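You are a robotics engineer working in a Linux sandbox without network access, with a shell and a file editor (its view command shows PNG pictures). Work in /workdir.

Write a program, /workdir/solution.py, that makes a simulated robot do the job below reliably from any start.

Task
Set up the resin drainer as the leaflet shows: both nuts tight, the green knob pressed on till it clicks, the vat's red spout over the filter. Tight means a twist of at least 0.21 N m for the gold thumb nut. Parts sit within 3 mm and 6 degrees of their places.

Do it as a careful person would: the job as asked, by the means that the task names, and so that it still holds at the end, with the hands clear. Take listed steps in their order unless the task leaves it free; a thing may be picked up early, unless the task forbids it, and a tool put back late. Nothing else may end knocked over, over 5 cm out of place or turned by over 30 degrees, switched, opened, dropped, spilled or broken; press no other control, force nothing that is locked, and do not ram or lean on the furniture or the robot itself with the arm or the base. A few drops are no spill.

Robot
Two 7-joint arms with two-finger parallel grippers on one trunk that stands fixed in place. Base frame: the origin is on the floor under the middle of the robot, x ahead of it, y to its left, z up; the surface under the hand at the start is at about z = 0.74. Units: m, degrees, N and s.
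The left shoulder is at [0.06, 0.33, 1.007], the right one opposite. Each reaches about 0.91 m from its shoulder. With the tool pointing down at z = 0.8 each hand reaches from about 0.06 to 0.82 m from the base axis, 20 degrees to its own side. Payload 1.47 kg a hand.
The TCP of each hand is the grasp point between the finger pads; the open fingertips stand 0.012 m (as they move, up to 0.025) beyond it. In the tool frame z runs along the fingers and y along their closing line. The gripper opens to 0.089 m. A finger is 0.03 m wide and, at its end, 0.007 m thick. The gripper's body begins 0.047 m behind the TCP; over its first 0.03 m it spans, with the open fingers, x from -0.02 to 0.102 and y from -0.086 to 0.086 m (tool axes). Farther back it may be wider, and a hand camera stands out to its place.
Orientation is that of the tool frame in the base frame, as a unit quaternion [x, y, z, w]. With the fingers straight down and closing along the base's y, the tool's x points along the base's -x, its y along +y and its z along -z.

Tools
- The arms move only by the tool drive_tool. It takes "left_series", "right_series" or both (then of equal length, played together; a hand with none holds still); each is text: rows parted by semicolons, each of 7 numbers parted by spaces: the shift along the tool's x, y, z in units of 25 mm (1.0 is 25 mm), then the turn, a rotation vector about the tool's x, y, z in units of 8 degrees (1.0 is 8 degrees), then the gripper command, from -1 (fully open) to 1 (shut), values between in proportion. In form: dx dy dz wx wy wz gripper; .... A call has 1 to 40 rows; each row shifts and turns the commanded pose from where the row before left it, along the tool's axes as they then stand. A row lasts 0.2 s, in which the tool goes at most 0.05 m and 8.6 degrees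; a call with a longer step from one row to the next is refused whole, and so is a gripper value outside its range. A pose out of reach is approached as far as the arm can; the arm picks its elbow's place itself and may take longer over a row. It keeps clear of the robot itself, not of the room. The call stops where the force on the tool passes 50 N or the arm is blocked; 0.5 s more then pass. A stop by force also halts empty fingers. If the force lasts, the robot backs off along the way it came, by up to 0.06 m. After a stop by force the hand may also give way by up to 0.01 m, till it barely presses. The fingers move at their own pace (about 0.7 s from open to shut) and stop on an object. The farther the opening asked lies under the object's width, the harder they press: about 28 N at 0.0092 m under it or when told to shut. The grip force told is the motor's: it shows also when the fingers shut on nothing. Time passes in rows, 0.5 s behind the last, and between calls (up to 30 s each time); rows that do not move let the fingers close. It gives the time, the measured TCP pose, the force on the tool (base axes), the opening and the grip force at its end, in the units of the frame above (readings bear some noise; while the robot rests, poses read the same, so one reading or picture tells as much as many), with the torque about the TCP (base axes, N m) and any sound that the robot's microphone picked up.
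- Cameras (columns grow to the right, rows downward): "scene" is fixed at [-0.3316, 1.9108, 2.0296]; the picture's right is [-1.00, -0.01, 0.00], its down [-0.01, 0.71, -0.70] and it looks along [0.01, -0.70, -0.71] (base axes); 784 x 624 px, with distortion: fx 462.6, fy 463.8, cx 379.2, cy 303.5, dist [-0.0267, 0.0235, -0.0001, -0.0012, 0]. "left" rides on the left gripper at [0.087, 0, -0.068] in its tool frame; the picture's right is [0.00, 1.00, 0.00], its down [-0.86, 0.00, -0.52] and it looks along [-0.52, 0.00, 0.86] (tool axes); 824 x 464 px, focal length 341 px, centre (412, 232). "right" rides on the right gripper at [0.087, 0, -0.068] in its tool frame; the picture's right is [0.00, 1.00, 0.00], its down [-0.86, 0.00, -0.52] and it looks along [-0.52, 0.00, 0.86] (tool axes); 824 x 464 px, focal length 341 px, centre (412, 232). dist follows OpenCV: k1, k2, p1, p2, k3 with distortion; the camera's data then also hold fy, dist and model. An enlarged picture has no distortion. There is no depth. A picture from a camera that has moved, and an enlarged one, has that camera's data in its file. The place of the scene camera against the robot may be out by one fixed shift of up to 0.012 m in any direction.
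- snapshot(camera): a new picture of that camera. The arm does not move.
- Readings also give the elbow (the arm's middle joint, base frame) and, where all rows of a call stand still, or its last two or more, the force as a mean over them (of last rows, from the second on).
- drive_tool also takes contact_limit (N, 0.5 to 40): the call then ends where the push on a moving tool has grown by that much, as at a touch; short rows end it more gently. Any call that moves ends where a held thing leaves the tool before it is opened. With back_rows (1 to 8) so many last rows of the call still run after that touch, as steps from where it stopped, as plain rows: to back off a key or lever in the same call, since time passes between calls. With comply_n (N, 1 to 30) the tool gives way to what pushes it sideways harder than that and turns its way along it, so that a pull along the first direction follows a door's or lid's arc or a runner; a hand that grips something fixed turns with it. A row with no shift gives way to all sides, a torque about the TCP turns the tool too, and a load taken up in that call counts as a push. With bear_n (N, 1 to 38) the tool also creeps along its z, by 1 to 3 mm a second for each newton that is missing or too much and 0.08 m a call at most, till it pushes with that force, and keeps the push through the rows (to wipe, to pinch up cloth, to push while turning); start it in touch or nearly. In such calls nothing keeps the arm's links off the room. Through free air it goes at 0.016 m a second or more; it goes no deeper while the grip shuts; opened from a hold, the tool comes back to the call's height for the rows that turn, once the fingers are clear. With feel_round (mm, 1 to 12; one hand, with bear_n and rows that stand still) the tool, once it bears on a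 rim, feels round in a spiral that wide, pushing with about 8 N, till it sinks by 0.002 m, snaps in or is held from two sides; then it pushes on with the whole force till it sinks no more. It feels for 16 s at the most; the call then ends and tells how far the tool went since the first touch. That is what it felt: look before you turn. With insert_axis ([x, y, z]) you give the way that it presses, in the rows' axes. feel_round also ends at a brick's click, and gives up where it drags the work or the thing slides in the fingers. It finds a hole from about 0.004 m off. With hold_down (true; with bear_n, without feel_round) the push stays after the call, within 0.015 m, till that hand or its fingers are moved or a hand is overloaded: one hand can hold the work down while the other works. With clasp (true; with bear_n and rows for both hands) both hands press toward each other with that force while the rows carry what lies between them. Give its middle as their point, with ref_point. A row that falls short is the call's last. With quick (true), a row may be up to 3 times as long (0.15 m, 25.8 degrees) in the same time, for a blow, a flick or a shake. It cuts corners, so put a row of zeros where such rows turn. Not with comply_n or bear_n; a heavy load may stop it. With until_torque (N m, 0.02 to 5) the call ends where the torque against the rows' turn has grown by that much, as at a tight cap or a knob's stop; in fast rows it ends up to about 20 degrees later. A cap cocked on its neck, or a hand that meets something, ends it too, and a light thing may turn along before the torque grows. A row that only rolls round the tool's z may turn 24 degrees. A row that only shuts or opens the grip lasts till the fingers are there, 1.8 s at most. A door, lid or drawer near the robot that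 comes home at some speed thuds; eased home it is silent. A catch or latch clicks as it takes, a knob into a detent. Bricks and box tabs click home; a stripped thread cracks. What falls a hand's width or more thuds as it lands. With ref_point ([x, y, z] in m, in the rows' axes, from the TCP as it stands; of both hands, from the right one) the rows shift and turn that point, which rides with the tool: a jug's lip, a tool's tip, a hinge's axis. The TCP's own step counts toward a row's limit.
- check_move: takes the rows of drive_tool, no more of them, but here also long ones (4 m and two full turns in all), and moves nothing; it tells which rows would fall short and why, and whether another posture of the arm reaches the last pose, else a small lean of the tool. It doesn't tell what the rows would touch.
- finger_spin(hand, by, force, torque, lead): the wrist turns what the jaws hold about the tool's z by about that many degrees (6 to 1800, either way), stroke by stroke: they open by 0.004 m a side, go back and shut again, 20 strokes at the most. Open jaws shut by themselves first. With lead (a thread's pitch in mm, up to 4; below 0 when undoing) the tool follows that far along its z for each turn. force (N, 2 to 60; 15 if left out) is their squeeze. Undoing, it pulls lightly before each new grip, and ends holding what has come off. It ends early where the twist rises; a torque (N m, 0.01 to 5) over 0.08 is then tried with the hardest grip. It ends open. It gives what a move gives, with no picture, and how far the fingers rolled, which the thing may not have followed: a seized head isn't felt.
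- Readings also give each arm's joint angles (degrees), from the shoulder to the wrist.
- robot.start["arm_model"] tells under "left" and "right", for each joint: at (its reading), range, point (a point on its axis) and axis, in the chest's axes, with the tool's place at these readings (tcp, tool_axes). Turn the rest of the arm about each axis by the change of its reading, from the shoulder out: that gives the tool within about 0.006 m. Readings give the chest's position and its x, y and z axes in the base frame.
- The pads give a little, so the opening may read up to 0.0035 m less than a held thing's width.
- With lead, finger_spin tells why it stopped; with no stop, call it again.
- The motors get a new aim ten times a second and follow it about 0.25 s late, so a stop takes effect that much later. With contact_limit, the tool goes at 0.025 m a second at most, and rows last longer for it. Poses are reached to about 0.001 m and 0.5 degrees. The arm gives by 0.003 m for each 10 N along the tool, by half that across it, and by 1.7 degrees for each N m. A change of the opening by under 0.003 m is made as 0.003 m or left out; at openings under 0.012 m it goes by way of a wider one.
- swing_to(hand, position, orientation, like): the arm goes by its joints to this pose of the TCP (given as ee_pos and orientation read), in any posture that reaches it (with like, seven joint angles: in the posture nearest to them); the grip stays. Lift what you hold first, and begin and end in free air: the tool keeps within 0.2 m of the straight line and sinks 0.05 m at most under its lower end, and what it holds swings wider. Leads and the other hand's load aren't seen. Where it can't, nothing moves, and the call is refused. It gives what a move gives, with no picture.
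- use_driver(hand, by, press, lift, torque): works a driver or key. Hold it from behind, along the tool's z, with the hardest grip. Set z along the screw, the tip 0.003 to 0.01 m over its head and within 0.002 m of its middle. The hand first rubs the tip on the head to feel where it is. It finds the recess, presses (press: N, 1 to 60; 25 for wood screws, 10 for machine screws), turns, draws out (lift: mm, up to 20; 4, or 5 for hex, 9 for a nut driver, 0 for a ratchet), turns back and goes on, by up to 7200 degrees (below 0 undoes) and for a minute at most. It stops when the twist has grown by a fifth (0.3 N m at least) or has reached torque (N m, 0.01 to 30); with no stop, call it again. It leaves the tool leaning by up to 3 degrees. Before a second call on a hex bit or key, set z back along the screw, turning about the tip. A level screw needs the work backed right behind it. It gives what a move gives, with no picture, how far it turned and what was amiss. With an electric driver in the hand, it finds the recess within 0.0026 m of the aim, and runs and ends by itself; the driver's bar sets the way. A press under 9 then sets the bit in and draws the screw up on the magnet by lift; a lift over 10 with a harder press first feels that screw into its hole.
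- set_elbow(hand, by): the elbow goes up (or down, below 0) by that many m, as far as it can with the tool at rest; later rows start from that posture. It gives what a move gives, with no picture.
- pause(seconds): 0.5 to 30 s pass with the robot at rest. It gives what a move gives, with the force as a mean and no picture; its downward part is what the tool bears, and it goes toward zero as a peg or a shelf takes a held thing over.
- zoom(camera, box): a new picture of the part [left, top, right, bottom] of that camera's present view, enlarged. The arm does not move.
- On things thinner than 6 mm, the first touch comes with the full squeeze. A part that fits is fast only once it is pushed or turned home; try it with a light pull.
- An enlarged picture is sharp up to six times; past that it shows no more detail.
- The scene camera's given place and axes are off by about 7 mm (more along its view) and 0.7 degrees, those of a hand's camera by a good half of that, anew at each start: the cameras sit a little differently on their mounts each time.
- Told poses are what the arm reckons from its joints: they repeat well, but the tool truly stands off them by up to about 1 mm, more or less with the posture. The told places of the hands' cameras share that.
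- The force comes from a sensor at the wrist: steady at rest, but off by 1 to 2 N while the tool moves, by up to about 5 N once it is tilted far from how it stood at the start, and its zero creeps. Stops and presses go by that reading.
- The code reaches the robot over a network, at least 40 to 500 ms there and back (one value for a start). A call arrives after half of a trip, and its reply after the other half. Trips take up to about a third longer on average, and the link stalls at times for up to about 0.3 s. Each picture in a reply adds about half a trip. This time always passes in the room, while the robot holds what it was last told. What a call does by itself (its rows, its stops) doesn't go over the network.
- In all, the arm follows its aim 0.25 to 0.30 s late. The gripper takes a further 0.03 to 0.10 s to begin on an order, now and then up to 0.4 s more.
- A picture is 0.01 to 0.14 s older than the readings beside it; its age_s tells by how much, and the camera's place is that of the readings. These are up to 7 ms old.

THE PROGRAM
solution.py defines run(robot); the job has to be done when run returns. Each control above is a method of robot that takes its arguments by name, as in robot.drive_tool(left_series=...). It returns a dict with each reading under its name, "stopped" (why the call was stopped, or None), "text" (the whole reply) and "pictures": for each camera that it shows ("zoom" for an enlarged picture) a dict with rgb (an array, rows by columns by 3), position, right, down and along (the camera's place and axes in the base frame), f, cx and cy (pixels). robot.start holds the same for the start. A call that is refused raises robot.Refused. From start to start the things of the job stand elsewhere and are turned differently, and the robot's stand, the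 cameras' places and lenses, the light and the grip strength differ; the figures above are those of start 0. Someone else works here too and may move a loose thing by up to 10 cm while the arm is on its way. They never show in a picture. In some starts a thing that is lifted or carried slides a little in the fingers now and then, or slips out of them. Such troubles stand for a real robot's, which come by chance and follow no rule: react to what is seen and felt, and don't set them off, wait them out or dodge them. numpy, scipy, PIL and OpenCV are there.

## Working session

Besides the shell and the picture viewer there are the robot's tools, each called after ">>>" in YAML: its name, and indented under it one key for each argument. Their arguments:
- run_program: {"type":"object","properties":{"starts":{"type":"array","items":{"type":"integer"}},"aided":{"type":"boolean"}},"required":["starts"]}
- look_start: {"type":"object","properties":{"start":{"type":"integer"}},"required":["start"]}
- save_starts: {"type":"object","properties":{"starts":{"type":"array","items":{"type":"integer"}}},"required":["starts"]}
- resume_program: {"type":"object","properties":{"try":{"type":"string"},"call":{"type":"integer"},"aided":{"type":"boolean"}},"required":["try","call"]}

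Start 0 reads:
clock: 0.0
left_ee_pos: [0.4182, 0.1988, 1.0204]
left_orientation: [-0.001, 1.0, 0.0, 0.0]
left_ft_force: [0.0, 0.0, 0.0]
left_moment: [0.0, 0.0, 0.0]
left_opening: 0.0888
left_grasp_force: 0.0
left_joint angles: [38.2, -19.4, -15.7, 126.9, -5.5, 71.9, -154.9]
left_elbow: [0.03, 0.372, 1.3]
right_ee_pos: [0.4161, -0.202, 1.0896]
right_orientation: [0.0, 1.0, 0.0, 0.0]
right_ft_force: [0.0, 0.0, 0.0]
right_moment: [0.0, 0.0, 0.0]
right_opening: 0.0888
right_grasp_force: 0.0
right_joint angles: [80.4, -31.0, -45.3, 115.3, -21.5, 87.8, -139.6]
right_elbow: [0.0768, -0.4539, 1.2771]
chest position: [-0.0002, 0.0001, 1.0069]
chest axes: [[1.0, 0.0004, 0.0], [-0.0004, 1.0, 0.0], [0.0, 0.0, 1.0]]
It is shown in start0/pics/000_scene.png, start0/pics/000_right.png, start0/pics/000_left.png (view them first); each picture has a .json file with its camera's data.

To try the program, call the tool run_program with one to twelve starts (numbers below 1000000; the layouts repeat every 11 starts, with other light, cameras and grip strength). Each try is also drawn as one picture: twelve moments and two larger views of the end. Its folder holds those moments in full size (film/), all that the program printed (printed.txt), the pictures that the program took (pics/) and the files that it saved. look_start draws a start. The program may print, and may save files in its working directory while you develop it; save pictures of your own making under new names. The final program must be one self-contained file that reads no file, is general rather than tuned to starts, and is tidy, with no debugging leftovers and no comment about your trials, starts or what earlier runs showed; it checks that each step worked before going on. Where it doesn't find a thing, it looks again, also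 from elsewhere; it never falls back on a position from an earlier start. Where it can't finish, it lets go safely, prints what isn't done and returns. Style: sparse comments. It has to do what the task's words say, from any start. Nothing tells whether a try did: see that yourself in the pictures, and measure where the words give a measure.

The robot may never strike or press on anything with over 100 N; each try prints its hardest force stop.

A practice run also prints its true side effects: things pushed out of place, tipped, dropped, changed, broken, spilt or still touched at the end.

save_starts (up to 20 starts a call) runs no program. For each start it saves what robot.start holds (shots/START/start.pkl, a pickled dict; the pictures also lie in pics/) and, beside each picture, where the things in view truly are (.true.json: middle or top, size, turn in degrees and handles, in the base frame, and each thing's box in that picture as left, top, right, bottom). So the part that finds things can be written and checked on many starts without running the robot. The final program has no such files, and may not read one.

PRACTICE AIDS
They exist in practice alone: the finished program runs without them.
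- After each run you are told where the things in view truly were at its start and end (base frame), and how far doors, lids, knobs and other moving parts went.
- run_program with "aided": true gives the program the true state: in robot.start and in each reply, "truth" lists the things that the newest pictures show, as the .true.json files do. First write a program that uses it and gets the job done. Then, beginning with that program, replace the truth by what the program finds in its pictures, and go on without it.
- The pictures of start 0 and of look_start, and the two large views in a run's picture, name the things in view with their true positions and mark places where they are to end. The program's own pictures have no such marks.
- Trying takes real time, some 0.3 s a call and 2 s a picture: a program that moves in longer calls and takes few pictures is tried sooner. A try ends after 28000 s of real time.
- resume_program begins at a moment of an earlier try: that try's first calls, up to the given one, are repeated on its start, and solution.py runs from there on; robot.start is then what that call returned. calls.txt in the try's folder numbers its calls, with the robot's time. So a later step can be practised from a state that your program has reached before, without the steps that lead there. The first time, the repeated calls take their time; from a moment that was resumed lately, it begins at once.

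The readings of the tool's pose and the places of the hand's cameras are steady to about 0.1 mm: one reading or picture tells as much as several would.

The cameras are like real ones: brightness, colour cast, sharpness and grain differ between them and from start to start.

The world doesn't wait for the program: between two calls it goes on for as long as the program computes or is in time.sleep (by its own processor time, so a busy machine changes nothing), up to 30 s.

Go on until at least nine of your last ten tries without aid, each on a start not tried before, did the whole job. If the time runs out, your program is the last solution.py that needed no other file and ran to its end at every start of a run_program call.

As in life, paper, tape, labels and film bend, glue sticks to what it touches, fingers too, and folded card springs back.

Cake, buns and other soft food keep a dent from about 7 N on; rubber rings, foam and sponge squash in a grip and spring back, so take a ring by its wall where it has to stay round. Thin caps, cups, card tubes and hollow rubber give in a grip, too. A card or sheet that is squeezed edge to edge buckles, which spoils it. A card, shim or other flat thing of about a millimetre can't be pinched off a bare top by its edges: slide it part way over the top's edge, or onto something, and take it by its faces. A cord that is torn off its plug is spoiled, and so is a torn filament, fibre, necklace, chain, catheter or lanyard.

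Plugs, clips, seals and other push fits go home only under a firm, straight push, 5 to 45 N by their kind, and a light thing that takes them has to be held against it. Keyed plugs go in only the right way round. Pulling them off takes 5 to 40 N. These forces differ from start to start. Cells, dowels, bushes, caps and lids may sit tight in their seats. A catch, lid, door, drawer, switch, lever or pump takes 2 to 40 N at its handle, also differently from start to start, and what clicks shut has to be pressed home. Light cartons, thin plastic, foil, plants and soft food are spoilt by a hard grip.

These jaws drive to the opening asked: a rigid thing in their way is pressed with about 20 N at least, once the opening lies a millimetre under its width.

```bash
cd /workdir; ls -laR . | head -50; cat start0/pics/*.json; nproc; free -g; python3 -c "import cv2, scipy, numpy; print(cv2.__version__, scipy.__version__, numpy.__version__)"
```

```text
.:
total 16
drwxr-xr-x  4 agent agent 4096 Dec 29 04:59 .
drwxr-xr-x 22 root  root  4096 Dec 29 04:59 ..
drwxr-xr-x  2 agent agent 4096 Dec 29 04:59 pics
drwxr-xr-x  3 agent agent 4096 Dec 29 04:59 start0

./pics:
total 8
drwxr-xr-x 2 agent agent 4096 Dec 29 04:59 .
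drwxr-xr-x 4 agent agent 4096 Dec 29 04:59 ..

./start0:
total 12
drwxr-xr-x 3 agent agent 4096 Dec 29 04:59 .
drwxr-xr-x 4 agent agent 4096 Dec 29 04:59 ..
drwxr-xr-x 2 agent agent 4096 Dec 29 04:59 pics

./start0/pics:
total 1740
drwxr-xr-x 2 agent agent   4096 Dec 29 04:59 .
drwxr-xr-x 3 agent agent   4096 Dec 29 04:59 ..
-rw-r--r-- 1 agent agent    194 Jan  1  1970 000_left.json
-rw-r--r-- 1 agent agent 492712 Jan  1  1970 000_left.png
-rw-r--r-- 1 agent agent    195 Jan  1  1970 000_right.json
-rw-r--r-- 1 agent agent 561101 Jan  1  1970 000_right.png
-rw-r--r-- 1 agent agent    276 Jan  1  1970 000_scene.json
-rw-r--r-- 1 agent agent 701941 Jan  1  1970 000_scene.png
{"position": [0.332, 0.1987, 1.0888], "right": [0.0007, 1.0, 0.0021], "down": [0.8555, -0.0017, 0.5177], "along": [0.5177, 0.0013, -0.8555], "f": 341.0, "cx": 412.0, "cy": 232.0, "age_s": 0.048}{"position": [0.3302, -0.2017, 1.1584], "right": [0.0011, 1.0, 0.0019], "down": [0.8553, -0.002, 0.5181], "along": [0.5181, 0.0011, -0.8553], "f": 341.0, "cx": 412.0, "cy": 232.0, "age_s": 0.034}{"position": [-0.3316, 1.9108, 2.0296], "right": [-1.0, -0.0072, 0.0], "down": [-0.0051, 0.7127, -0.7015], "along": [0.005, -0.7014, -0.7127], "f": 462.6, "cx": 379.2, "cy": 303.5, "fy": 463.8, "dist": [-0.0267, 0.0235, -0.0001, -0.0012, 0], "model": "radial", "age_s": 0.085}2
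               total        used        free      shared  buff/cache   available
Mem:               3           0           3           0           0           3
Swap:              0           0           0
4.12.0 1.16.1 2.3.5
```

View /workdir/start0/pics/000_scene.png

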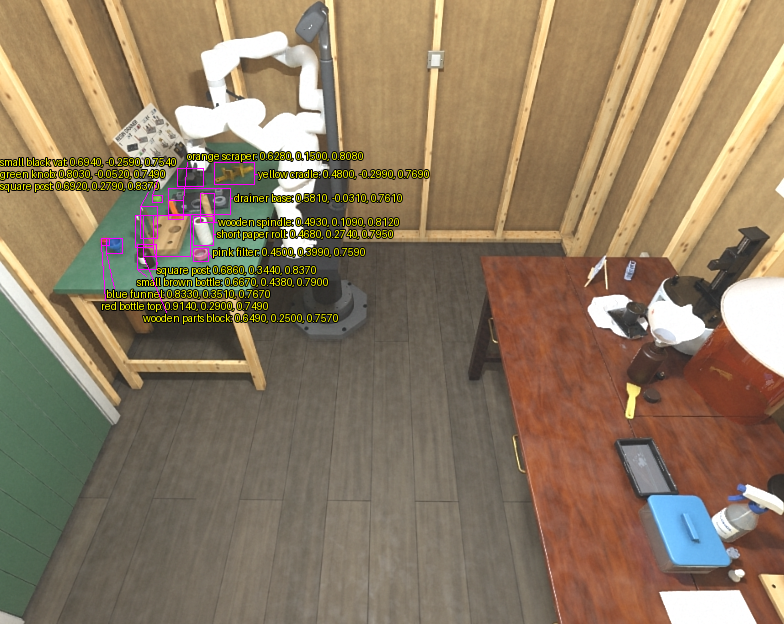

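View /workdir/start0/pics/000_right.png

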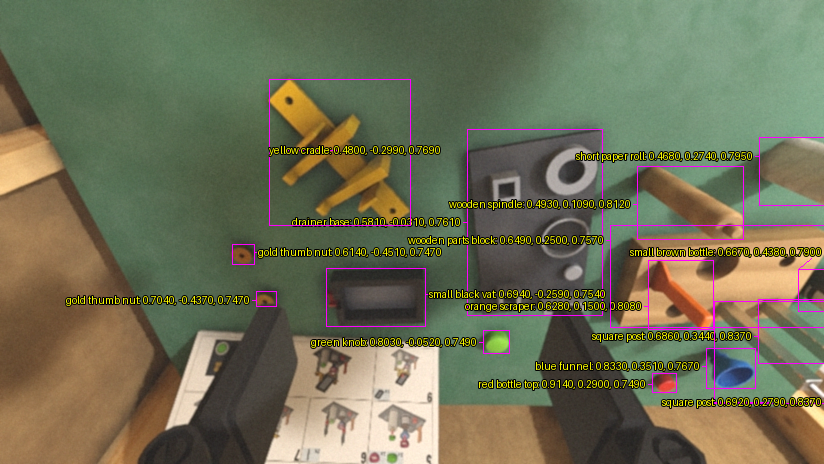

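View /workdir/start0/pics/000_left.png

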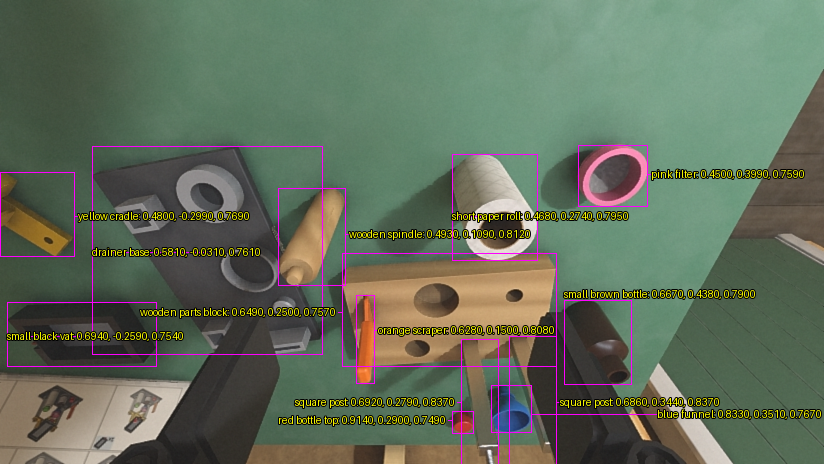

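>>> save_starts:
  starts: [0,1,2,3,4,5,6,7,8,9,10,11,12,13,14,15,16,17,18,19]

```text
shots/0: start.pkl, pics/000_scene.true.json, pics/000_right.true.json, pics/000_left.true.json
shots/1: start.pkl, pics/000_scene.true.json, pics/000_right.true.json, pics/000_left.true.json
shots/2: start.pkl, pics/000_scene.true.json, pics/000_right.true.json, pics/000_left.true.json
shots/3: start.pkl, pics/000_scene.true.json, pics/000_right.true.json, pics/000_left.true.json
shots/4: start.pkl, pics/000_scene.true.json, pics/000_right.true.json, pics/000_left.true.json
shots/5: start.pkl, pics/000_scene.true.json, pics/000_right.true.json, pics/000_left.true.json
shots/6: start.pkl, pics/000_scene.true.json, pics/000_right.true.json, pics/000_left.true.json
shots/7: start.pkl, pics/000_scene.true.json, pics/000_right.true.json, pics/000_left.true.json
shots/8: start.pkl, pics/000_scene.true.json, pics/000_right.true.json, pics/000_left.true.json
shots/9: start.pkl, pics/000_scene.true.json, pics/000_right.true.json, pics/000_left.true.json
shots/10: start.pkl, pics/000_scene.true.json, pics/000_right.true.json, pics/000_left.true.json
shots/11: start.pkl, pics/000_scene.true.json, pics/000_right.true.json, pics/000_left.true.json
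shots/12: start.pkl, pics/000_scene.true.json, pics/000_right.true.json, pics/000_left.true.json
shots/13: start.pkl, pics/000_scene.true.json, pics/000_right.true.json, pics/000_left.true.json
shots/14: start.pkl, pics/000_scene.true.json, pics/000_right.true.json, pics/000_left.true.json
shots/15: start.pkl, pics/000_scene.true.json, pics/000_right.true.json, pics/000_left.true.json
shots/16: start.pkl, pics/000_scene.true.json, pics/000_right.true.json, pics/000_left.true.json
shots/17: start.pkl, pics/000_scene.true.json, pics/000_right.true.json, pics/000_left.true.json
shots/18: start.pkl, pics/000_scene.true.json, pics/000_right.true.json, pics/000_left.true.json
shots/19: start.pkl, pics/000_scene.true.json, pics/000_right.true.json, pics/000_left.true.json
```

```bash
cd /workdir; ls -R shots/0; python3 -c "
import json,pickle
for c in ['scene','right','left']:
    d=json.load(open(f'shots/0/pics/000_{c}.true.json'))
    print(c)
    if isinstance(d,dict):
        for k,v in d.items():
            if isinstance(v,list):
                print(k)
                for x in v: print('  ',x)
            else: print(k,v)
    else:
        for x in d: print(x)
s=pickle.load(open('shots/0/start.pkl','rb'))
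for k,v in s.items():
    if k!='pictures': print(k,repr(v))
print({k:list(v.keys()) for k,v in s['pictures'].items()})
"
```

```text
shots/0:
pics
start.pkl

shots/0/pics:
000_left.json
000_left.png
000_left.true.json
000_right.json
000_right.png
000_right.true.json
000_scene.json
000_scene.png
000_scene.true.json
scene
time_s 0.0
things
   {'name': 'drainer base', 'centre': [0.581, -0.031, 0.761], 'size': [0.28, 0.16, 0.042], 'yaw': -170.0, 'tilt': 0, 'foot_top_z': [0.74, 0.782], 'box': [168, 188, 230, 214]}
   {'name': 'square post', 'centre': [0.686, 0.344, 0.837], 'size': [0.02, 0.02, 0.183], 'yaw': -85.0, 'tilt': 0, 'foot_top_z': [0.746, 0.929], 'box': [135, 215, 153, 247]}
   {'name': 'square post', 'centre': [0.692, 0.279, 0.837], 'size': [0.02, 0.02, 0.183], 'yaw': -85.0, 'tilt': 0, 'foot_top_z': [0.746, 0.929], 'box': [140, 206, 157, 238]}
   {'name': 'small brown bottle', 'centre': [0.667, 0.438, 0.79], 'size': [0.054, 0.054, 0.1], 'yaw': 94.0, 'tilt': 0, 'foot_top_z': [0.74, 0.84], 'box': [137, 244, 156, 269]}
   {'name': 'blue funnel', 'centre': [0.833, 0.351, 0.767], 'size': [0.06, 0.06, 0.055], 'yaw': -92.0, 'tilt': 0, 'foot_top_z': [0.74, 0.795], 'box': [106, 238, 122, 253]}
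   {'name': 'pink filter', 'centre': [0.45, 0.399, 0.759], 'size': [0.06, 0.06, 0.038], 'yaw': -104.0, 'tilt': 0, 'foot_top_z': [0.74, 0.778], 'box': [193, 248, 208, 261]}
   {'name': 'yellow cradle', 'centre': [0.48, -0.299, 0.769], 'size': [0.214, 0.119, 0.059], 'yaw': 39.0, 'tilt': 0, 'foot_top_z': [0.74, 0.799], 'box': [214, 162, 254, 184]}
   {'name': 'small black vat', 'centre': [0.694, -0.259, 0.754], 'size': [0.092, 0.153, 0.028], 'yaw': 3.0, 'tilt': 0, 'foot_top_z': [0.74, 0.768], 'box': [177, 168, 203, 186]}
   {'name': 'orange scraper', 'centre': [0.628, 0.15, 0.808], 'size': [0.013, 0.05, 0.124], 'yaw': -85.0, 'tilt': 2, 'foot_top_z': [0.746, 0.87], 'box': [168, 200, 183, 219]}
   {'name': 'red bottle top', 'centre': [0.914, 0.29, 0.749], 'size': [0.033, 0.033, 0.019], 'yaw': 10.0, 'tilt': 0, 'foot_top_z': [0.74, 0.759], 'box': [101, 238, 109, 245]}
   {'name': 'wooden spindle', 'centre': [0.493, 0.109, 0.812], 'size': [0.032, 0.032, 0.143], 'yaw': 172.0, 'tilt': 0, 'foot_top_z': [0.74, 0.883], 'box': [200, 193, 214, 222]}
   {'name': 'short paper roll', 'centre': [0.468, 0.274, 0.795], 'size': [0.058, 0.058, 0.11], 'yaw': -84.0, 'tilt': 0, 'foot_top_z': [0.74, 0.85], 'box': [193, 216, 213, 245]}
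   {'name': 'gold thumb nut', 'centre': [0.704, -0.437, 0.747], 'size': [0.028, 0.028, 0.015], 'yaw': 164.0, 'tilt': 0, 'foot_top_z': [0.74, 0.755]}
   {'name': 'gold thumb nut', 'centre': [0.614, -0.451, 0.747], 'size': [0.028, 0.028, 0.015], 'yaw': -177.0, 'tilt': 0, 'foot_top_z': [0.74, 0.755]}
   {'name': 'green knob', 'centre': [0.803, -0.052, 0.749], 'size': [0.042, 0.042, 0.019], 'yaw': 52.0, 'tilt': 0, 'foot_top_z': [0.74, 0.759], 'box': [152, 195, 162, 202]}
   {'name': 'wooden parts block', 'centre': [0.649, 0.25, 0.757], 'size': [0.25, 0.15, 0.034], 'yaw': -85.0, 'tilt': 0, 'foot_top_z': [0.74, 0.774], 'box': [143, 215, 190, 256]}
right
time_s 0.0
things
   {'name': 'drainer base', 'centre': [0.581, -0.031, 0.761], 'size': [0.28, 0.16, 0.042], 'yaw': -170.0, 'tilt': 0, 'foot_top_z': [0.74, 0.782], 'box': [467, 129, 602, 315]}
   {'name': 'square post', 'centre': [0.686, 0.344, 0.837], 'size': [0.02, 0.02, 0.183], 'yaw': -85.0, 'tilt': 0, 'foot_top_z': [0.746, 0.929], 'box': [758, 299, 824, 363]}
   {'name': 'square post', 'centre': [0.692, 0.279, 0.837], 'size': [0.02, 0.02, 0.183], 'yaw': -85.0, 'tilt': 0, 'foot_top_z': [0.746, 0.929], 'box': [714, 301, 824, 403]}
   {'name': 'small brown bottle', 'centre': [0.667, 0.438, 0.79], 'size': [0.054, 0.054, 0.1], 'yaw': 94.0, 'tilt': 0, 'foot_top_z': [0.74, 0.84], 'box': [798, 269, 824, 311]}
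   {'name': 'blue funnel', 'centre': [0.833, 0.351, 0.767], 'size': [0.06, 0.06, 0.055], 'yaw': -92.0, 'tilt': 0, 'foot_top_z': [0.74, 0.795], 'box': [706, 348, 755, 388]}
   {'name': 'pink filter', 'centre': [0.45, 0.399, 0.759], 'size': [0.06, 0.06, 0.038], 'yaw': -104.0, 'tilt': 0, 'foot_top_z': [0.74, 0.778]}
   {'name': 'yellow cradle', 'centre': [0.48, -0.299, 0.769], 'size': [0.214, 0.119, 0.059], 'yaw': 39.0, 'tilt': 0, 'foot_top_z': [0.74, 0.799], 'box': [269, 79, 410, 225]}
   {'name': 'small black vat', 'centre': [0.694, -0.259, 0.754], 'size': [0.092, 0.153, 0.028], 'yaw': 3.0, 'tilt': 0, 'foot_top_z': [0.74, 0.768], 'box': [326, 268, 425, 326]}
   {'name': 'orange scraper', 'centre': [0.628, 0.15, 0.808], 'size': [0.013, 0.05, 0.124], 'yaw': -85.0, 'tilt': 2, 'foot_top_z': [0.746, 0.87], 'box': [648, 260, 713, 329]}
   {'name': 'red bottle top', 'centre': [0.914, 0.29, 0.749], 'size': [0.033, 0.033, 0.019], 'yaw': 10.0, 'tilt': 0, 'foot_top_z': [0.74, 0.759], 'box': [652, 373, 676, 392]}
   {'name': 'wooden spindle', 'centre': [0.493, 0.109, 0.812], 'size': [0.032, 0.032, 0.143], 'yaw': 172.0, 'tilt': 0, 'foot_top_z': [0.74, 0.883], 'box': [637, 166, 743, 239]}
   {'name': 'short paper roll', 'centre': [0.468, 0.274, 0.795], 'size': [0.058, 0.058, 0.11], 'yaw': -84.0, 'tilt': 0, 'foot_top_z': [0.74, 0.85], 'box': [759, 137, 824, 205]}
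   {'name': 'gold thumb nut', 'centre': [0.704, -0.437, 0.747], 'size': [0.028, 0.028, 0.015], 'yaw': 164.0, 'tilt': 0, 'foot_top_z': [0.74, 0.755], 'box': [256, 291, 276, 306]}
   {'name': 'gold thumb nut', 'centre': [0.614, -0.451, 0.747], 'size': [0.028, 0.028, 0.015], 'yaw': -177.0, 'tilt': 0, 'foot_top_z': [0.74, 0.755], 'box': [232, 244, 254, 264]}
   {'name': 'green knob', 'centre': [0.803, -0.052, 0.749], 'size': [0.042, 0.042, 0.019], 'yaw': 52.0, 'tilt': 0, 'foot_top_z': [0.74, 0.759], 'box': [483, 330, 509, 353]}
   {'name': 'wooden parts block', 'centre': [0.649, 0.25, 0.757], 'size': [0.25, 0.15, 0.034], 'yaw': -85.0, 'tilt': 0, 'foot_top_z': [0.74, 0.774], 'box': [610, 225, 824, 327]}
left
time_s 0.0
things
   {'name': 'drainer base', 'centre': [0.581, -0.031, 0.761], 'size': [0.28, 0.16, 0.042], 'yaw': -170.0, 'tilt': 0, 'foot_top_z': [0.74, 0.782], 'box': [92, 146, 322, 354]}
   {'name': 'square post', 'centre': [0.686, 0.344, 0.837], 'size': [0.02, 0.02, 0.183], 'yaw': -85.0, 'tilt': 0, 'foot_top_z': [0.746, 0.929], 'box': [509, 336, 556, 464]}
   {'name': 'square post', 'centre': [0.692, 0.279, 0.837], 'size': [0.02, 0.02, 0.183], 'yaw': -85.0, 'tilt': 0, 'foot_top_z': [0.746, 0.929], 'box': [461, 339, 498, 464]}
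   {'name': 'small brown bottle', 'centre': [0.667, 0.438, 0.79], 'size': [0.054, 0.054, 0.1], 'yaw': 94.0, 'tilt': 0, 'foot_top_z': [0.74, 0.84], 'box': [564, 300, 631, 384]}
   {'name': 'blue funnel', 'centre': [0.833, 0.351, 0.767], 'size': [0.06, 0.06, 0.055], 'yaw': -92.0, 'tilt': 0, 'foot_top_z': [0.74, 0.795], 'box': [491, 385, 531, 432]}
   {'name': 'pink filter', 'centre': [0.45, 0.399, 0.759], 'size': [0.06, 0.06, 0.038], 'yaw': -104.0, 'tilt': 0, 'foot_top_z': [0.74, 0.778], 'box': [578, 145, 647, 206]}
   {'name': 'yellow cradle', 'centre': [0.48, -0.299, 0.769], 'size': [0.214, 0.119, 0.059], 'yaw': 39.0, 'tilt': 0, 'foot_top_z': [0.74, 0.799], 'box': [0, 172, 74, 256]}
   {'name': 'small black vat', 'centre': [0.694, -0.259, 0.754], 'size': [0.092, 0.153, 0.028], 'yaw': 3.0, 'tilt': 0, 'foot_top_z': [0.74, 0.768], 'box': [7, 302, 156, 366]}
   {'name': 'orange scraper', 'centre': [0.628, 0.15, 0.808], 'size': [0.013, 0.05, 0.124], 'yaw': -85.0, 'tilt': 2, 'foot_top_z': [0.746, 0.87], 'box': [356, 295, 374, 383]}
   {'name': 'red bottle top', 'centre': [0.914, 0.29, 0.749], 'size': [0.033, 0.033, 0.019], 'yaw': 10.0, 'tilt': 0, 'foot_top_z': [0.74, 0.759], 'box': [452, 411, 473, 433]}
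   {'name': 'wooden spindle', 'centre': [0.493, 0.109, 0.812], 'size': [0.032, 0.032, 0.143], 'yaw': 172.0, 'tilt': 0, 'foot_top_z': [0.74, 0.883], 'box': [278, 188, 345, 285]}
   {'name': 'short paper roll', 'centre': [0.468, 0.274, 0.795], 'size': [0.058, 0.058, 0.11], 'yaw': -84.0, 'tilt': 0, 'foot_top_z': [0.74, 0.85], 'box': [452, 154, 537, 260]}
   {'name': 'gold thumb nut', 'centre': [0.704, -0.437, 0.747], 'size': [0.028, 0.028, 0.015], 'yaw': 164.0, 'tilt': 0, 'foot_top_z': [0.74, 0.755]}
   {'name': 'gold thumb nut', 'centre': [0.614, -0.451, 0.747], 'size': [0.028, 0.028, 0.015], 'yaw': -177.0, 'tilt': 0, 'foot_top_z': [0.74, 0.755]}
   {'name': 'green knob', 'centre': [0.803, -0.052, 0.749], 'size': [0.042, 0.042, 0.019], 'yaw': 52.0, 'tilt': 0, 'foot_top_z': [0.74, 0.759]}
   {'name': 'wooden parts block', 'centre': [0.649, 0.25, 0.757], 'size': [0.25, 0.15, 0.034], 'yaw': -85.0, 'tilt': 0, 'foot_top_z': [0.74, 0.774], 'box': [342, 253, 556, 366]}
stopped None
text 'clock: 0.0\nleft_ee_pos: [0.4182, 0.1988, 1.0204]\nleft_orientation: [-0.001, 1.0, 0.0, 0.0]\nleft_ft_force: [0.0, 0.0, 0.0]\nleft_moment: [0.0, 0.0, 0.0]\nleft_opening: 0.0888\nleft_grasp_force: 0.0\nleft_joint angles: [38.2, -19.4, -15.7, 126.9, -5.5, 71.9, -154.9]\nleft_elbow: [0.03, 0.372, 1.3]\nright_ee_pos: [0.4161, -0.202, 1.0896]\nright_orientation: [0.0, 1.0, 0.0, 0.0]\nright_ft_force: [0.0, 0.0, 0.0]\nright_moment: [0.0, 0.0, 0.0]\nright_opening: 0.0888\nright_grasp_force: 0.0\nright_joint angles: [80.4, -31.0, -45.3, 115.3, -21.5, 87.8, -139.6]\nright_elbow: [0.0768, -0.4539, 1.2771]\nchest position: [-0.0002, 0.0001, 1.0069]\nchest axes: [[1.0, 0.0004, 0.0], [-0.0004, 1.0, 0.0], [0.0, 0.0, 1.0]]'
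clock 0.0
left_ee_pos [0.4182, 0.1988, 1.0204]
left_orientation [-0.001, 1.0, 0.0, 0.0]
left_ft_force [0.0, 0.0, 0.0]
left_moment [0.0, 0.0, 0.0]
left_opening 0.0888
left_grasp_force 0.0
left_joint angles [38.2, -19.4, -15.7, 126.9, -5.5, 71.9, -154.9]
left_elbow [0.03, 0.372, 1.3]
right_ee_pos [0.4161, -0.202, 1.0896]
right_orientation [0.0, 1.0, 0.0, 0.0]
right_ft_force [0.0, 0.0, 0.0]
right_moment [0.0, 0.0, 0.0]
right_opening 0.0888
right_grasp_force 0.0
right_joint angles [80.4, -31.0, -45.3, 115.3, -21.5, 87.8, -139.6]
right_elbow [0.0768, -0.4539, 1.2771]
chest position [-0.0002, 0.0001, 1.0069]
chest axes [[1.0, 0.0004, 0.0], [-0.0004, 1.0, 0.0], [0.0, 0.0, 1.0]]
arm_model {'left': {'at': [38.25, -19.41, -15.73, 126.91, -5.48, 71.91, -154.88], 'range': [[-175.0, 175.0], [-116.0, 118.0], [-175.0, 175.0], [-3.0, 181.0], [-175.0, 175.0], [-95.0, 178.0], [-175.0, 175.0]], 'point': [[0.06, 0.33, 0.0], [0.06, 0.33, 0.0], [-0.0165, 0.3903, 0.2763], [0.0298, 0.372, 0.2931], [0.3495, 0.2305, 0.2601], [0.3495, 0.2305, 0.2601], [0.4183, 0.1984, 0.1631]], 'axis': [[0.0, 0.0, -1.0], [0.619, 0.7854, 0.0], [0.261, -0.2057, -0.9432], [0.3951, 0.9142, -0.0901], [-0.861, 0.4027, 0.3107], [0.4238, 0.9057, 0.0007], [-0.0001, -0.0007, 1.0]], 'slides': [False, False, False, False, False, False, False], 'tcp': [0.4184, 0.1985, 0.0133], 'tool_axes': [[-1.0, -0.0007, -0.0001], [-0.0007, 1.0, 0.0007], [0.0001, 0.0007, -1.0]]}, 'right': {'at': [80.45, -30.97, -45.27, 115.25, -21.46, 87.77, -139.58], 'range': [[-175.0, 175.0], [-116.0, 118.0], [-175.0, 175.0], [-3.0, 181.0], [-175.0, 175.0], [-95.0, 178.0], [-175.0, 175.0]], 'point': [[0.06, -0.33, 0.0], [0.06, -0.33, 0.0], [0.035, -0.4787, 0.2512], [0.077, -0.4536, 0.2702], [0.358, -0.2515, 0.3292], [0.358, -0.2515, 0.3292], [0.4159, -0.2022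, 0.2323]], 'axis': [[0.0, 0.0, 1.0], [-0.9861, 0.166, 0.0], [-0.0854, -0.5074, 0.8575], [-0.5929, 0.7175, 0.3656], [0.7607, 0.648, -0.0382], [-0.6485, 0.7612, -0.0001], [0.0006, 0.0004, -1.0]], 'slides': [False, False, False, False, False, False, False], 'tcp': [0.416, -0.2021, 0.0825], 'tool_axes': [[-1.0, -0.0001, -0.0006], [-0.0001, 1.0, 0.0004], [0.0006, 0.0004, -1.0]]}}
{'scene': ['position', 'right', 'down', 'along', 'f', 'cx', 'cy', 'fy', 'dist', 'model', 'age_s', 'rgb'], 'right': ['position', 'right', 'down', 'along', 'f', 'cx', 'cy', 'age_s', 'rgb'], 'left': ['position', 'right', 'down', 'along', 'f', 'cx', 'cy', 'age_s', 'rgb']}
```

```bash
cd /workdir; python3 -c "
import json,pickle
for s in range(20):
    d=json.load(open(f'shots/{s}/pics/000_scene.true.json'))
    st=pickle.load(open(f'shots/{s}/start.pkl','rb'))
    print(s, st['left_ee_pos'], st['right_ee_pos'], st['chest position'], st['pictures']['scene']['position'])
    if s<12:
      for t in d['things']: print('   ',t['name'],t['centre'],t['size'],t['yaw'])
" | head -230
python3 -c "
from PIL import Image
for k in range(3):
    im=Image.new('RGB',(824*2,464*4))
    for i in range(4):
        s=k*4+i
        im.paste(Image.open(f'shots/{s}/pics/000_right.png'),(0,464*i))
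        im.paste(Image.open(f'shots/{s}/pics/000_left.png'),(824,464*i))
    im.save(f'/tmp/m{k}.png')
"
```

```text
0 [0.4182, 0.1988, 1.0204] [0.4161, -0.202, 1.0896] [-0.0002, 0.0001, 1.0069] [-0.3316  1.9108  2.0296]
    drainer base [0.581, -0.031, 0.761] [0.28, 0.16, 0.042] -170.0
    square post [0.686, 0.344, 0.837] [0.02, 0.02, 0.183] -85.0
    square post [0.692, 0.279, 0.837] [0.02, 0.02, 0.183] -85.0
    small brown bottle [0.667, 0.438, 0.79] [0.054, 0.054, 0.1] 94.0
    blue funnel [0.833, 0.351, 0.767] [0.06, 0.06, 0.055] -92.0
    pink filter [0.45, 0.399, 0.759] [0.06, 0.06, 0.038] -104.0
    yellow cradle [0.48, -0.299, 0.769] [0.214, 0.119, 0.059] 39.0
    small black vat [0.694, -0.259, 0.754] [0.092, 0.153, 0.028] 3.0
    orange scraper [0.628, 0.15, 0.808] [0.013, 0.05, 0.124] -85.0
    red bottle top [0.914, 0.29, 0.749] [0.033, 0.033, 0.019] 10.0
    wooden spindle [0.493, 0.109, 0.812] [0.032, 0.032, 0.143] 172.0
    short paper roll [0.468, 0.274, 0.795] [0.058, 0.058, 0.11] -84.0
    gold thumb nut [0.704, -0.437, 0.747] [0.028, 0.028, 0.015] 164.0
    gold thumb nut [0.614, -0.451, 0.747] [0.028, 0.028, 0.015] -177.0
    green knob [0.803, -0.052, 0.749] [0.042, 0.042, 0.019] 52.0
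    wooden parts block [0.649, 0.25, 0.757] [0.25, 0.15, 0.034] -85.0
1 [0.4892, 0.617, 0.9877] [0.427, -0.2579, 1.0903] [-0.0001, -0.0, 1.0068] [-0.0109 -0.0038  1.4883]
    drainer base [0.654, -0.112, 0.761] [0.28, 0.16, 0.042] -89.0
    square post [0.599, 0.32, 0.837] [0.02, 0.02, 0.183] -77.0
    square post [0.614, 0.256, 0.837] [0.02, 0.02, 0.183] -77.0
    small brown bottle [0.743, 0.164, 0.79] [0.054, 0.054, 0.1] -116.0
    blue funnel [0.598, 0.402, 0.759] [0.06, 0.06, 0.055] 162.0
    pink filter [0.909, 0.3, 0.759] [0.06, 0.06, 0.038] 156.0
    yellow cradle [0.529, -0.397, 0.769] [0.214, 0.119, 0.059] -64.0
    small black vat [0.895, -0.112, 0.754] [0.092, 0.153, 0.028] -74.0
    orange scraper [0.568, 0.12, 0.808] [0.013, 0.05, 0.124] -77.0
    red bottle top [0.629, 0.443, 0.749] [0.033, 0.033, 0.019] 176.0
    wooden spindle [0.798, 0.29, 0.812] [0.032, 0.032, 0.143] 175.0
    short paper roll [0.469, 0.011, 0.795] [0.058, 0.058, 0.11] 30.0
    gold thumb nut [0.668, -0.625, 0.747] [0.028, 0.028, 0.015] -87.0
    gold thumb nut [0.699, -0.414, 0.747] [0.028, 0.028, 0.015] -169.0
    green knob [0.811, 0.026, 0.749] [0.042, 0.042, 0.019] -7.0
2 [0.4311, 0.1669, 1.0551] [0.413, -0.2088, 1.0332] [0.0001, -0.0001, 1.0071] [-0.9362  2.2266  1.9892]
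    drainer base [0.55, -0.006, 0.761] [0.28, 0.16, 0.042] 175.0
    square post [0.673, 0.405, 0.837] [0.02, 0.02, 0.183] -90.0
    square post [0.673, 0.34, 0.837] [0.02, 0.02, 0.183] -90.0
    small brown bottle [0.657, 0.493, 0.79] [0.054, 0.054, 0.1] -93.0
    blue funnel [0.514, 0.443, 0.767] [0.06, 0.06, 0.055] 150.0
    pink filter [0.384, 0.211, 0.759] [0.06, 0.06, 0.038] -179.0
    yellow cradle [0.498, -0.355, 0.769] [0.214, 0.119, 0.059] -88.0
    small black vat [0.664, -0.205, 0.754] [0.092, 0.153, 0.028] -72.0
    orange scraper [0.598, 0.218, 0.808] [0.013, 0.05, 0.124] -90.0
    red bottle top [0.793, 0.324, 0.749] [0.033, 0.033, 0.019] 118.0
    wooden spindle [0.496, 0.122, 0.812] [0.032, 0.032, 0.143] 71.0
    short paper roll [0.873, 0.049, 0.795] [0.058, 0.058, 0.11] 110.0
    gold thumb nut [0.598, -0.357, 0.747] [0.028, 0.028, 0.015] -23.0
    gold thumb nut [0.63, -0.419, 0.747] [0.028, 0.028, 0.015] -173.0
    green knob [0.888, 0.423, 0.749] [0.042, 0.042, 0.019] -111.0
    wooden parts block [0.628, 0.315, 0.757] [0.25, 0.15, 0.034] -90.0
3 [0.4705, 0.2524, 1.0082] [0.4134, -0.2084, 1.0812] [0.0001, -0.0002, 1.0071] [-0.7492  2.1172  1.3689]
    drainer base [0.469, -0.026, 0.761] [0.28, 0.16, 0.042] 13.0
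    square post [0.675, 0.328, 0.837] [0.02, 0.02, 0.183] -90.0
    square post [0.675, 0.263, 0.837] [0.02, 0.02, 0.183] -90.0
    small brown bottle [0.88, 0.417, 0.79] [0.054, 0.054, 0.1] 143.0
    blue funnel [0.857, 0.214, 0.767] [0.06, 0.06, 0.055] 21.0
    pink filter [0.484, 0.177, 0.759] [0.06, 0.06, 0.038] -99.0
    yellow cradle [0.605, -0.307, 0.769] [0.214, 0.119, 0.059] 68.0
    small black vat [0.763, -0.01, 0.754] [0.092, 0.153, 0.028] -108.0
    orange scraper [0.6, 0.141, 0.808] [0.013, 0.05, 0.124] -90.0
    red bottle top [0.524, 0.427, 0.749] [0.033, 0.033, 0.019] -32.0
    wooden spindle [0.461, 0.318, 0.812] [0.032, 0.032, 0.143] -172.0
    short paper roll [0.758, 0.262, 0.795] [0.058, 0.058, 0.11] 10.0
    gold thumb nut [0.704, -0.509, 0.747] [0.028, 0.028, 0.015] -103.0
    gold thumb nut [0.736, -0.446, 0.747] [0.028, 0.028, 0.015] 86.0
    green knob [0.747, 0.115, 0.749] [0.042, 0.042, 0.019] -13.0
    wooden parts block [0.63, 0.238, 0.757] [0.25, 0.15, 0.034] -90.0
4 [0.4495, 0.2884, 1.0173] [0.4426, -0.1345, 1.0034] [-0.0001, 0.0001, 1.0072] [-1.2792  2.3586  1.3188]
    drainer base [0.55, 0.09, 0.761] [0.28, 0.16, 0.042] -14.0
    square post [0.673, 0.455, 0.837] [0.02, 0.02, 0.183] -90.0
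    square post [0.673, 0.39, 0.837] [0.02, 0.02, 0.183] -90.0
    small brown bottle [0.916, 0.247, 0.79] [0.054, 0.054, 0.1] 89.0
    blue funnel [0.836, 0.396, 0.767] [0.06, 0.06, 0.055] 145.0
    pink filter [0.476, 0.292, 0.759] [0.06, 0.06, 0.038] -96.0
    yellow cradle [0.43, -0.165, 0.769] [0.214, 0.119, 0.059] 71.0
    small black vat [0.698, -0.252, 0.754] [0.092, 0.153, 0.028] -13.0
    orange scraper [0.598, 0.267, 0.808] [0.013, 0.05, 0.124] -90.0
    red bottle top [0.753, 0.488, 0.749] [0.033, 0.033, 0.019] 110.0
    wooden spindle [0.67, -0.065, 0.812] [0.032, 0.032, 0.143] -127.0
    short paper roll [0.487, 0.486, 0.795] [0.058, 0.058, 0.11] 174.0
    gold thumb nut [0.747, -0.44, 0.747] [0.028, 0.028, 0.015] 163.0
    gold thumb nut [0.68, -0.428, 0.747] [0.028, 0.028, 0.015] -151.0
    green knob [0.808, 0.24, 0.749] [0.042, 0.042, 0.019] 11.0
    wooden parts block [0.628, 0.365, 0.757] [0.25, 0.15, 0.034] -90.0
5 [0.5715, 0.2619, 0.9868] [0.4364, -0.1529, 1.044] [0.0001, 0.0001, 1.0071] [-0.6815  2.5961  1.4606]
    drainer base [0.653, 0.051, 0.761] [0.28, 0.16, 0.042] -90.0
    square post [0.684, 0.45, 0.837] [0.02, 0.02, 0.183] -92.0
    square post [0.682, 0.385, 0.837] [0.02, 0.02, 0.183] -92.0
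    small brown bottle [0.492, 0.075, 0.79] [0.054, 0.054, 0.1] -82.0
    blue funnel [0.811, 0.188, 0.767] [0.06, 0.06, 0.055] -51.0
    pink filter [0.426, 0.189, 0.759] [0.06, 0.06, 0.038] 1.0
    yellow cradle [0.43, -0.144, 0.769] [0.214, 0.119, 0.059] 177.0
    small black vat [0.74, -0.198, 0.754] [0.092, 0.153, 0.028] 0.0
    orange scraper [0.602, 0.265, 0.808] [0.013, 0.05, 0.124] -92.0
    red bottle top [0.928, 0.384, 0.749] [0.033, 0.033, 0.019] 24.0
    wooden spindle [0.473, 0.378, 0.812] [0.032, 0.032, 0.143] 60.0
    short paper roll [0.616, 0.553, 0.795] [0.058, 0.058, 0.11] 132.0
    gold thumb nut [0.679, -0.374, 0.747] [0.028, 0.028, 0.015] 7.0
    gold thumb nut [0.632, -0.142, 0.747] [0.028, 0.028, 0.015] 45.0
    green knob [0.785, 0.332, 0.749] [0.042, 0.042, 0.019] -14.0
    wooden parts block [0.636, 0.362, 0.757] [0.25, 0.15, 0.034] -92.0
6 [0.3574, 0.1577, 1.0879] [0.4232, -0.1896, 1.0409] [-0.0002, 0.0, 1.0068] [-1.0588  2.4238  1.5458]
    drainer base [0.671, 0.059, 0.761] [0.28, 0.16, 0.042] -94.0
    square post [0.673, 0.455, 0.837] [0.02, 0.02, 0.183] -90.0
    square post [0.673, 0.39, 0.837] [0.02, 0.02, 0.183] -90.0
    small brown bottle [0.913, 0.184, 0.79] [0.054, 0.054, 0.1] -34.0
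    blue funnel [0.739, 0.495, 0.767] [0.06, 0.06, 0.055] 87.0
    pink filter [0.412, 0.246, 0.759] [0.06, 0.06, 0.038] -161.0
    yellow cradle [0.481, -0.26, 0.769] [0.214, 0.119, 0.059] -118.0
    small black vat [0.671, -0.199, 0.754] [0.092, 0.153, 0.028] 1.0
    orange scraper [0.598, 0.268, 0.808] [0.013, 0.05, 0.124] -90.0
    red bottle top [0.596, 0.579, 0.749] [0.033, 0.033, 0.019] -169.0
    wooden spindle [0.484, 0.424, 0.812] [0.032, 0.032, 0.143] 38.0
    short paper roll [0.897, 0.376, 0.795] [0.058, 0.058, 0.11] -68.0
    gold thumb nut [0.658, -0.456, 0.747] [0.028, 0.028, 0.015] 143.0
    gold thumb nut [0.751, -0.182, 0.747] [0.028, 0.028, 0.015] -175.0
    green knob [0.491, 0.187, 0.749] [0.042, 0.042, 0.019] -15.0
7 [0.4594, 0.657, 1.0702] [0.4181, -0.199, 1.0529] [0.0, 0.0001, 1.0071] [-1.3146  2.6973  1.3747]
    drainer base [0.566, -0.056, 0.761] [0.28, 0.16, 0.042] -28.0
    square post [0.561, 0.359, 0.837] [0.02, 0.02, 0.183] -88.0
    square post [0.564, 0.294, 0.837] [0.02, 0.02, 0.183] -88.0
    small brown bottle [0.843, 0.414, 0.79] [0.054, 0.054, 0.1] 58.0
    blue funnel [0.39, 0.286, 0.759] [0.06, 0.06, 0.055] 34.0
    pink filter [0.676, 0.449, 0.759] [0.06, 0.06, 0.038] -72.0
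    yellow cradle [0.426, -0.337, 0.769] [0.214, 0.119, 0.059] -158.0
    small black vat [0.7, -0.292, 0.754] [0.092, 0.153, 0.028] -12.0
    orange scraper [0.494, 0.168, 0.808] [0.013, 0.05, 0.124] -88.0
    red bottle top [0.682, 0.368, 0.749] [0.033, 0.033, 0.019] -71.0
    wooden spindle [0.927, 0.329, 0.812] [0.032, 0.032, 0.143] 158.0
    short paper roll [0.734, 0.18, 0.795] [0.058, 0.058, 0.11] 133.0
    gold thumb nut [0.597, -0.549, 0.747] [0.028, 0.028, 0.015] 103.0
    gold thumb nut [0.676, -0.471, 0.747] [0.028, 0.028, 0.015] -102.0
    green knob [0.813, -0.024, 0.749] [0.042, 0.042, 0.019] 116.0
8 [0.408, 0.528, 1.0851] [0.4618, -0.3457, 1.0135] [0.0001, 0.0001, 1.0071] [-0.7303  1.974   1.5325]
    drainer base [0.518, -0.156, 0.761] [0.28, 0.16, 0.042] -175.0
    square post [0.701, 0.208, 0.837] [0.02, 0.02, 0.183] -97.0
    square post [0.694, 0.143, 0.837] [0.02, 0.02, 0.183] -97.0
    small brown bottle [0.49, 0.197, 0.79] [0.054, 0.054, 0.1] -87.0
    blue funnel [0.507, 0.107, 0.767] [0.06, 0.06, 0.055] 168.0
    pink filter [0.649, 0.392, 0.759] [0.06, 0.06, 0.038] -12.0
    yellow cradle [0.526, -0.465, 0.769] [0.214, 0.119, 0.059] -104.0
    small black vat [0.71, -0.376, 0.754] [0.092, 0.153, 0.028] -4.0
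    orange scraper [0.605, 0.03, 0.808] [0.013, 0.05, 0.124] -97.0
    red bottle top [0.918, 0.275, 0.749] [0.033, 0.033, 0.019] -114.0
    wooden spindle [0.809, 0.028, 0.812] [0.032, 0.032, 0.143] 58.0
    short paper roll [0.9, 0.094, 0.795] [0.058, 0.058, 0.11] -128.0
    gold thumb nut [0.652, -0.558, 0.747] [0.028, 0.028, 0.015] -114.0
    gold thumb nut [0.667, -0.493, 0.747] [0.028, 0.028, 0.015] -150.0
    green knob [0.735, -0.137, 0.749] [0.042, 0.042, 0.019] -5.0
9 [0.4531, 0.0977, 1.0297] [0.3755, -0.2703, 1.0769] [-0.0001, 0.0, 1.0071] [-0.9137  2.3644  1.3942]
    drainer base [0.467, -0.081, 0.761] [0.28, 0.16, 0.042] -15.0
    square post [0.69, 0.281, 0.837] [0.02, 0.02, 0.183] -81.0
    square post [0.699, 0.217, 0.837] [0.02, 0.02, 0.183] -81.0
    small brown bottle [0.693, -0.062, 0.79] [0.054, 0.054, 0.1] -166.0
    blue funnel [0.728, 0.358, 0.767] [0.06, 0.06, 0.055] -107.0
    pink filter [0.478, 0.262, 0.759] [0.06, 0.06, 0.038] -49.0
    yellow cradle [0.427, -0.365, 0.769] [0.214, 0.119, 0.059] -148.0
    small black vat [0.702, -0.391, 0.754] [0.092, 0.153, 0.028] -14.0
    orange scraper [0.644, 0.084, 0.808] [0.013, 0.05, 0.124] -81.0
    red bottle top [0.495, 0.132, 0.749] [0.033, 0.033, 0.019] 94.0
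    wooden spindle [0.769, -0.007, 0.812] [0.032, 0.032, 0.143] -22.0
    short paper roll [0.831, 0.334, 0.795] [0.058, 0.058, 0.11] -174.0
    gold thumb nut [0.651, -0.245, 0.747] [0.028, 0.028, 0.015] -28.0
    gold thumb nut [0.589, -0.616, 0.747] [0.028, 0.028, 0.015] 64.0
    green knob [0.818, 0.101, 0.749] [0.042, 0.042, 0.019] 89.0
    wooden parts block [0.659, 0.185, 0.757] [0.25, 0.15, 0.034] -81.0
10 [0.4922, 0.2067, 0.9981] [0.4404, -0.1422, 1.0311] [0.0002, 0.0, 1.0071] [-0.9661  2.4947  1.4449]
    drainer base [0.598, -0.002, 0.761] [0.28, 0.16, 0.042] -10.0
    square post [0.692, 0.454, 0.837] [0.02, 0.02, 0.183] -92.0
    square post [0.689, 0.389, 0.837] [0.02, 0.02, 0.183] -92.0
    small brown bottle [0.712, 0.176, 0.79] [0.054, 0.054, 0.1] -48.0
    blue funnel [0.503, 0.448, 0.767] [0.06, 0.06, 0.055] -122.0
    pink filter [0.539, 0.178, 0.759] [0.06, 0.06, 0.038] -163.0
    yellow cradle [0.458, -0.187, 0.769] [0.214, 0.119, 0.059] 0.0
    small black vat [0.684, -0.22, 0.754] [0.092, 0.153, 0.028] 179.0
    orange scraper [0.609, 0.269, 0.808] [0.013, 0.05, 0.124] -92.0
    red bottle top [0.909, 0.315, 0.749] [0.033, 0.033, 0.019] -44.0
    wooden spindle [0.842, 0.106, 0.812] [0.032, 0.032, 0.143] 85.0
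    short paper roll [0.849, 0.528, 0.795] [0.058, 0.058, 0.11] -51.0
    gold thumb nut [0.517, -0.343, 0.747] [0.028, 0.028, 0.015] 6.0
    gold thumb nut [0.594, -0.33, 0.747] [0.028, 0.028, 0.015] -178.0
    green knob [0.764, 0.301, 0.749] [0.042, 0.042, 0.019] 169.0
    wooden parts block [0.643, 0.366, 0.757] [0.25, 0.15, 0.034] -92.0
11 [0.4425, 0.6765, 1.0268] [0.3641, -0.1444, 1.0868] [-0.0, -0.0001, 1.007] [-0.7972  2.4859  1.3664]
    drainer base [0.581, -0.031, 0.761] [0.28, 0.16, 0.042] -170.0
    square post [0.686, 0.344, 0.837] [0.02, 0.02, 0.183] -85.0
    square post [0.692, 0.279, 0.837] [0.02, 0.02, 0.183] -85.0
    small brown bottle [0.667, 0.438, 0.79] [0.054, 0.054, 0.1] 94.0
    blue funnel [0.833, 0.351, 0.767] [0.06, 0.06, 0.055] -92.0
    pink filter [0.45, 0.399, 0.759] [0.06, 0.06, 0.038] -104.0
    yellow cradle [0.48, -0.299, 0.769] [0.214, 0.119, 0.059] 39.0
    small black vat [0.694, -0.259, 0.754] [0.092, 0.153, 0.028] 3.0
    orange scraper [0.628, 0.15, 0.808] [0.013, 0.05, 0.124] -85.0
    red bottle top [0.914, 0.29, 0.749] [0.033, 0.033, 0.019] 10.0
    wooden spindle [0.493, 0.109, 0.812] [0.032, 0.032, 0.143] 172.0
    short paper roll [0.468, 0.274, 0.795] [0.058, 0.058, 0.11] -84.0
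    gold thumb nut [0.704, -0.437, 0.747] [0.028, 0.028, 0.015] 164.0
    gold thumb nut [0.614, -0.451, 0.747] [0.028, 0.028, 0.015] -177.0
    green knob [0.803, -0.052, 0.749] [0.042, 0.042, 0.019] 52.0
12 [0.4448, 0.1269, 1.007] [0.412, -0.2106, 1.0344] [-0.0001, -0.0001, 1.0069] [-0.0122 -0.0069  1.4868]
13 [0.4275, 0.1773, 1.058] [0.4352, -0.1582, 1.07] [0.0001, 0.0001, 1.007] [-0.4705  2.2276  1.4492]
14 [0.4676, 0.229, 0.9896] [0.4393, -0.1464, 0.9984] [0.0, 0.0, 1.0068] [-1.2311  2.2289  1.5357]
15 [0.3305, 0.6253, 1.0915] [0.4342, -0.1603, 1.0133] [-0.0002, -0.0001, 1.0071] [-0.5333  2.2082  1.6085]
16 [0.3505, 0.6061, 1.0905] [0.5944, -0.2309, 0.9856] [0.0, 0.0002, 1.0071] [-0.9009  2.5324  1.4148]
17 [0.473, 0.249, 1.0075] [0.4321, -0.1653, 1.0015] [-0.0001, -0.0002, 1.007] [-0.424   2.2857  1.4594]
18 [0.4587, 0.6579, 1.0391] [0.3944, -0.2412, 1.092] [-0.0001, 0.0001, 1.0071] [-0.658   1.9708  1.8109]
19 [0.4075, 0.5287, 1.087] [0.398, -0.236, 1.0622] [0.0001, 0.0001, 1.0071] [-0.7531  2.0483  1.2237]
```

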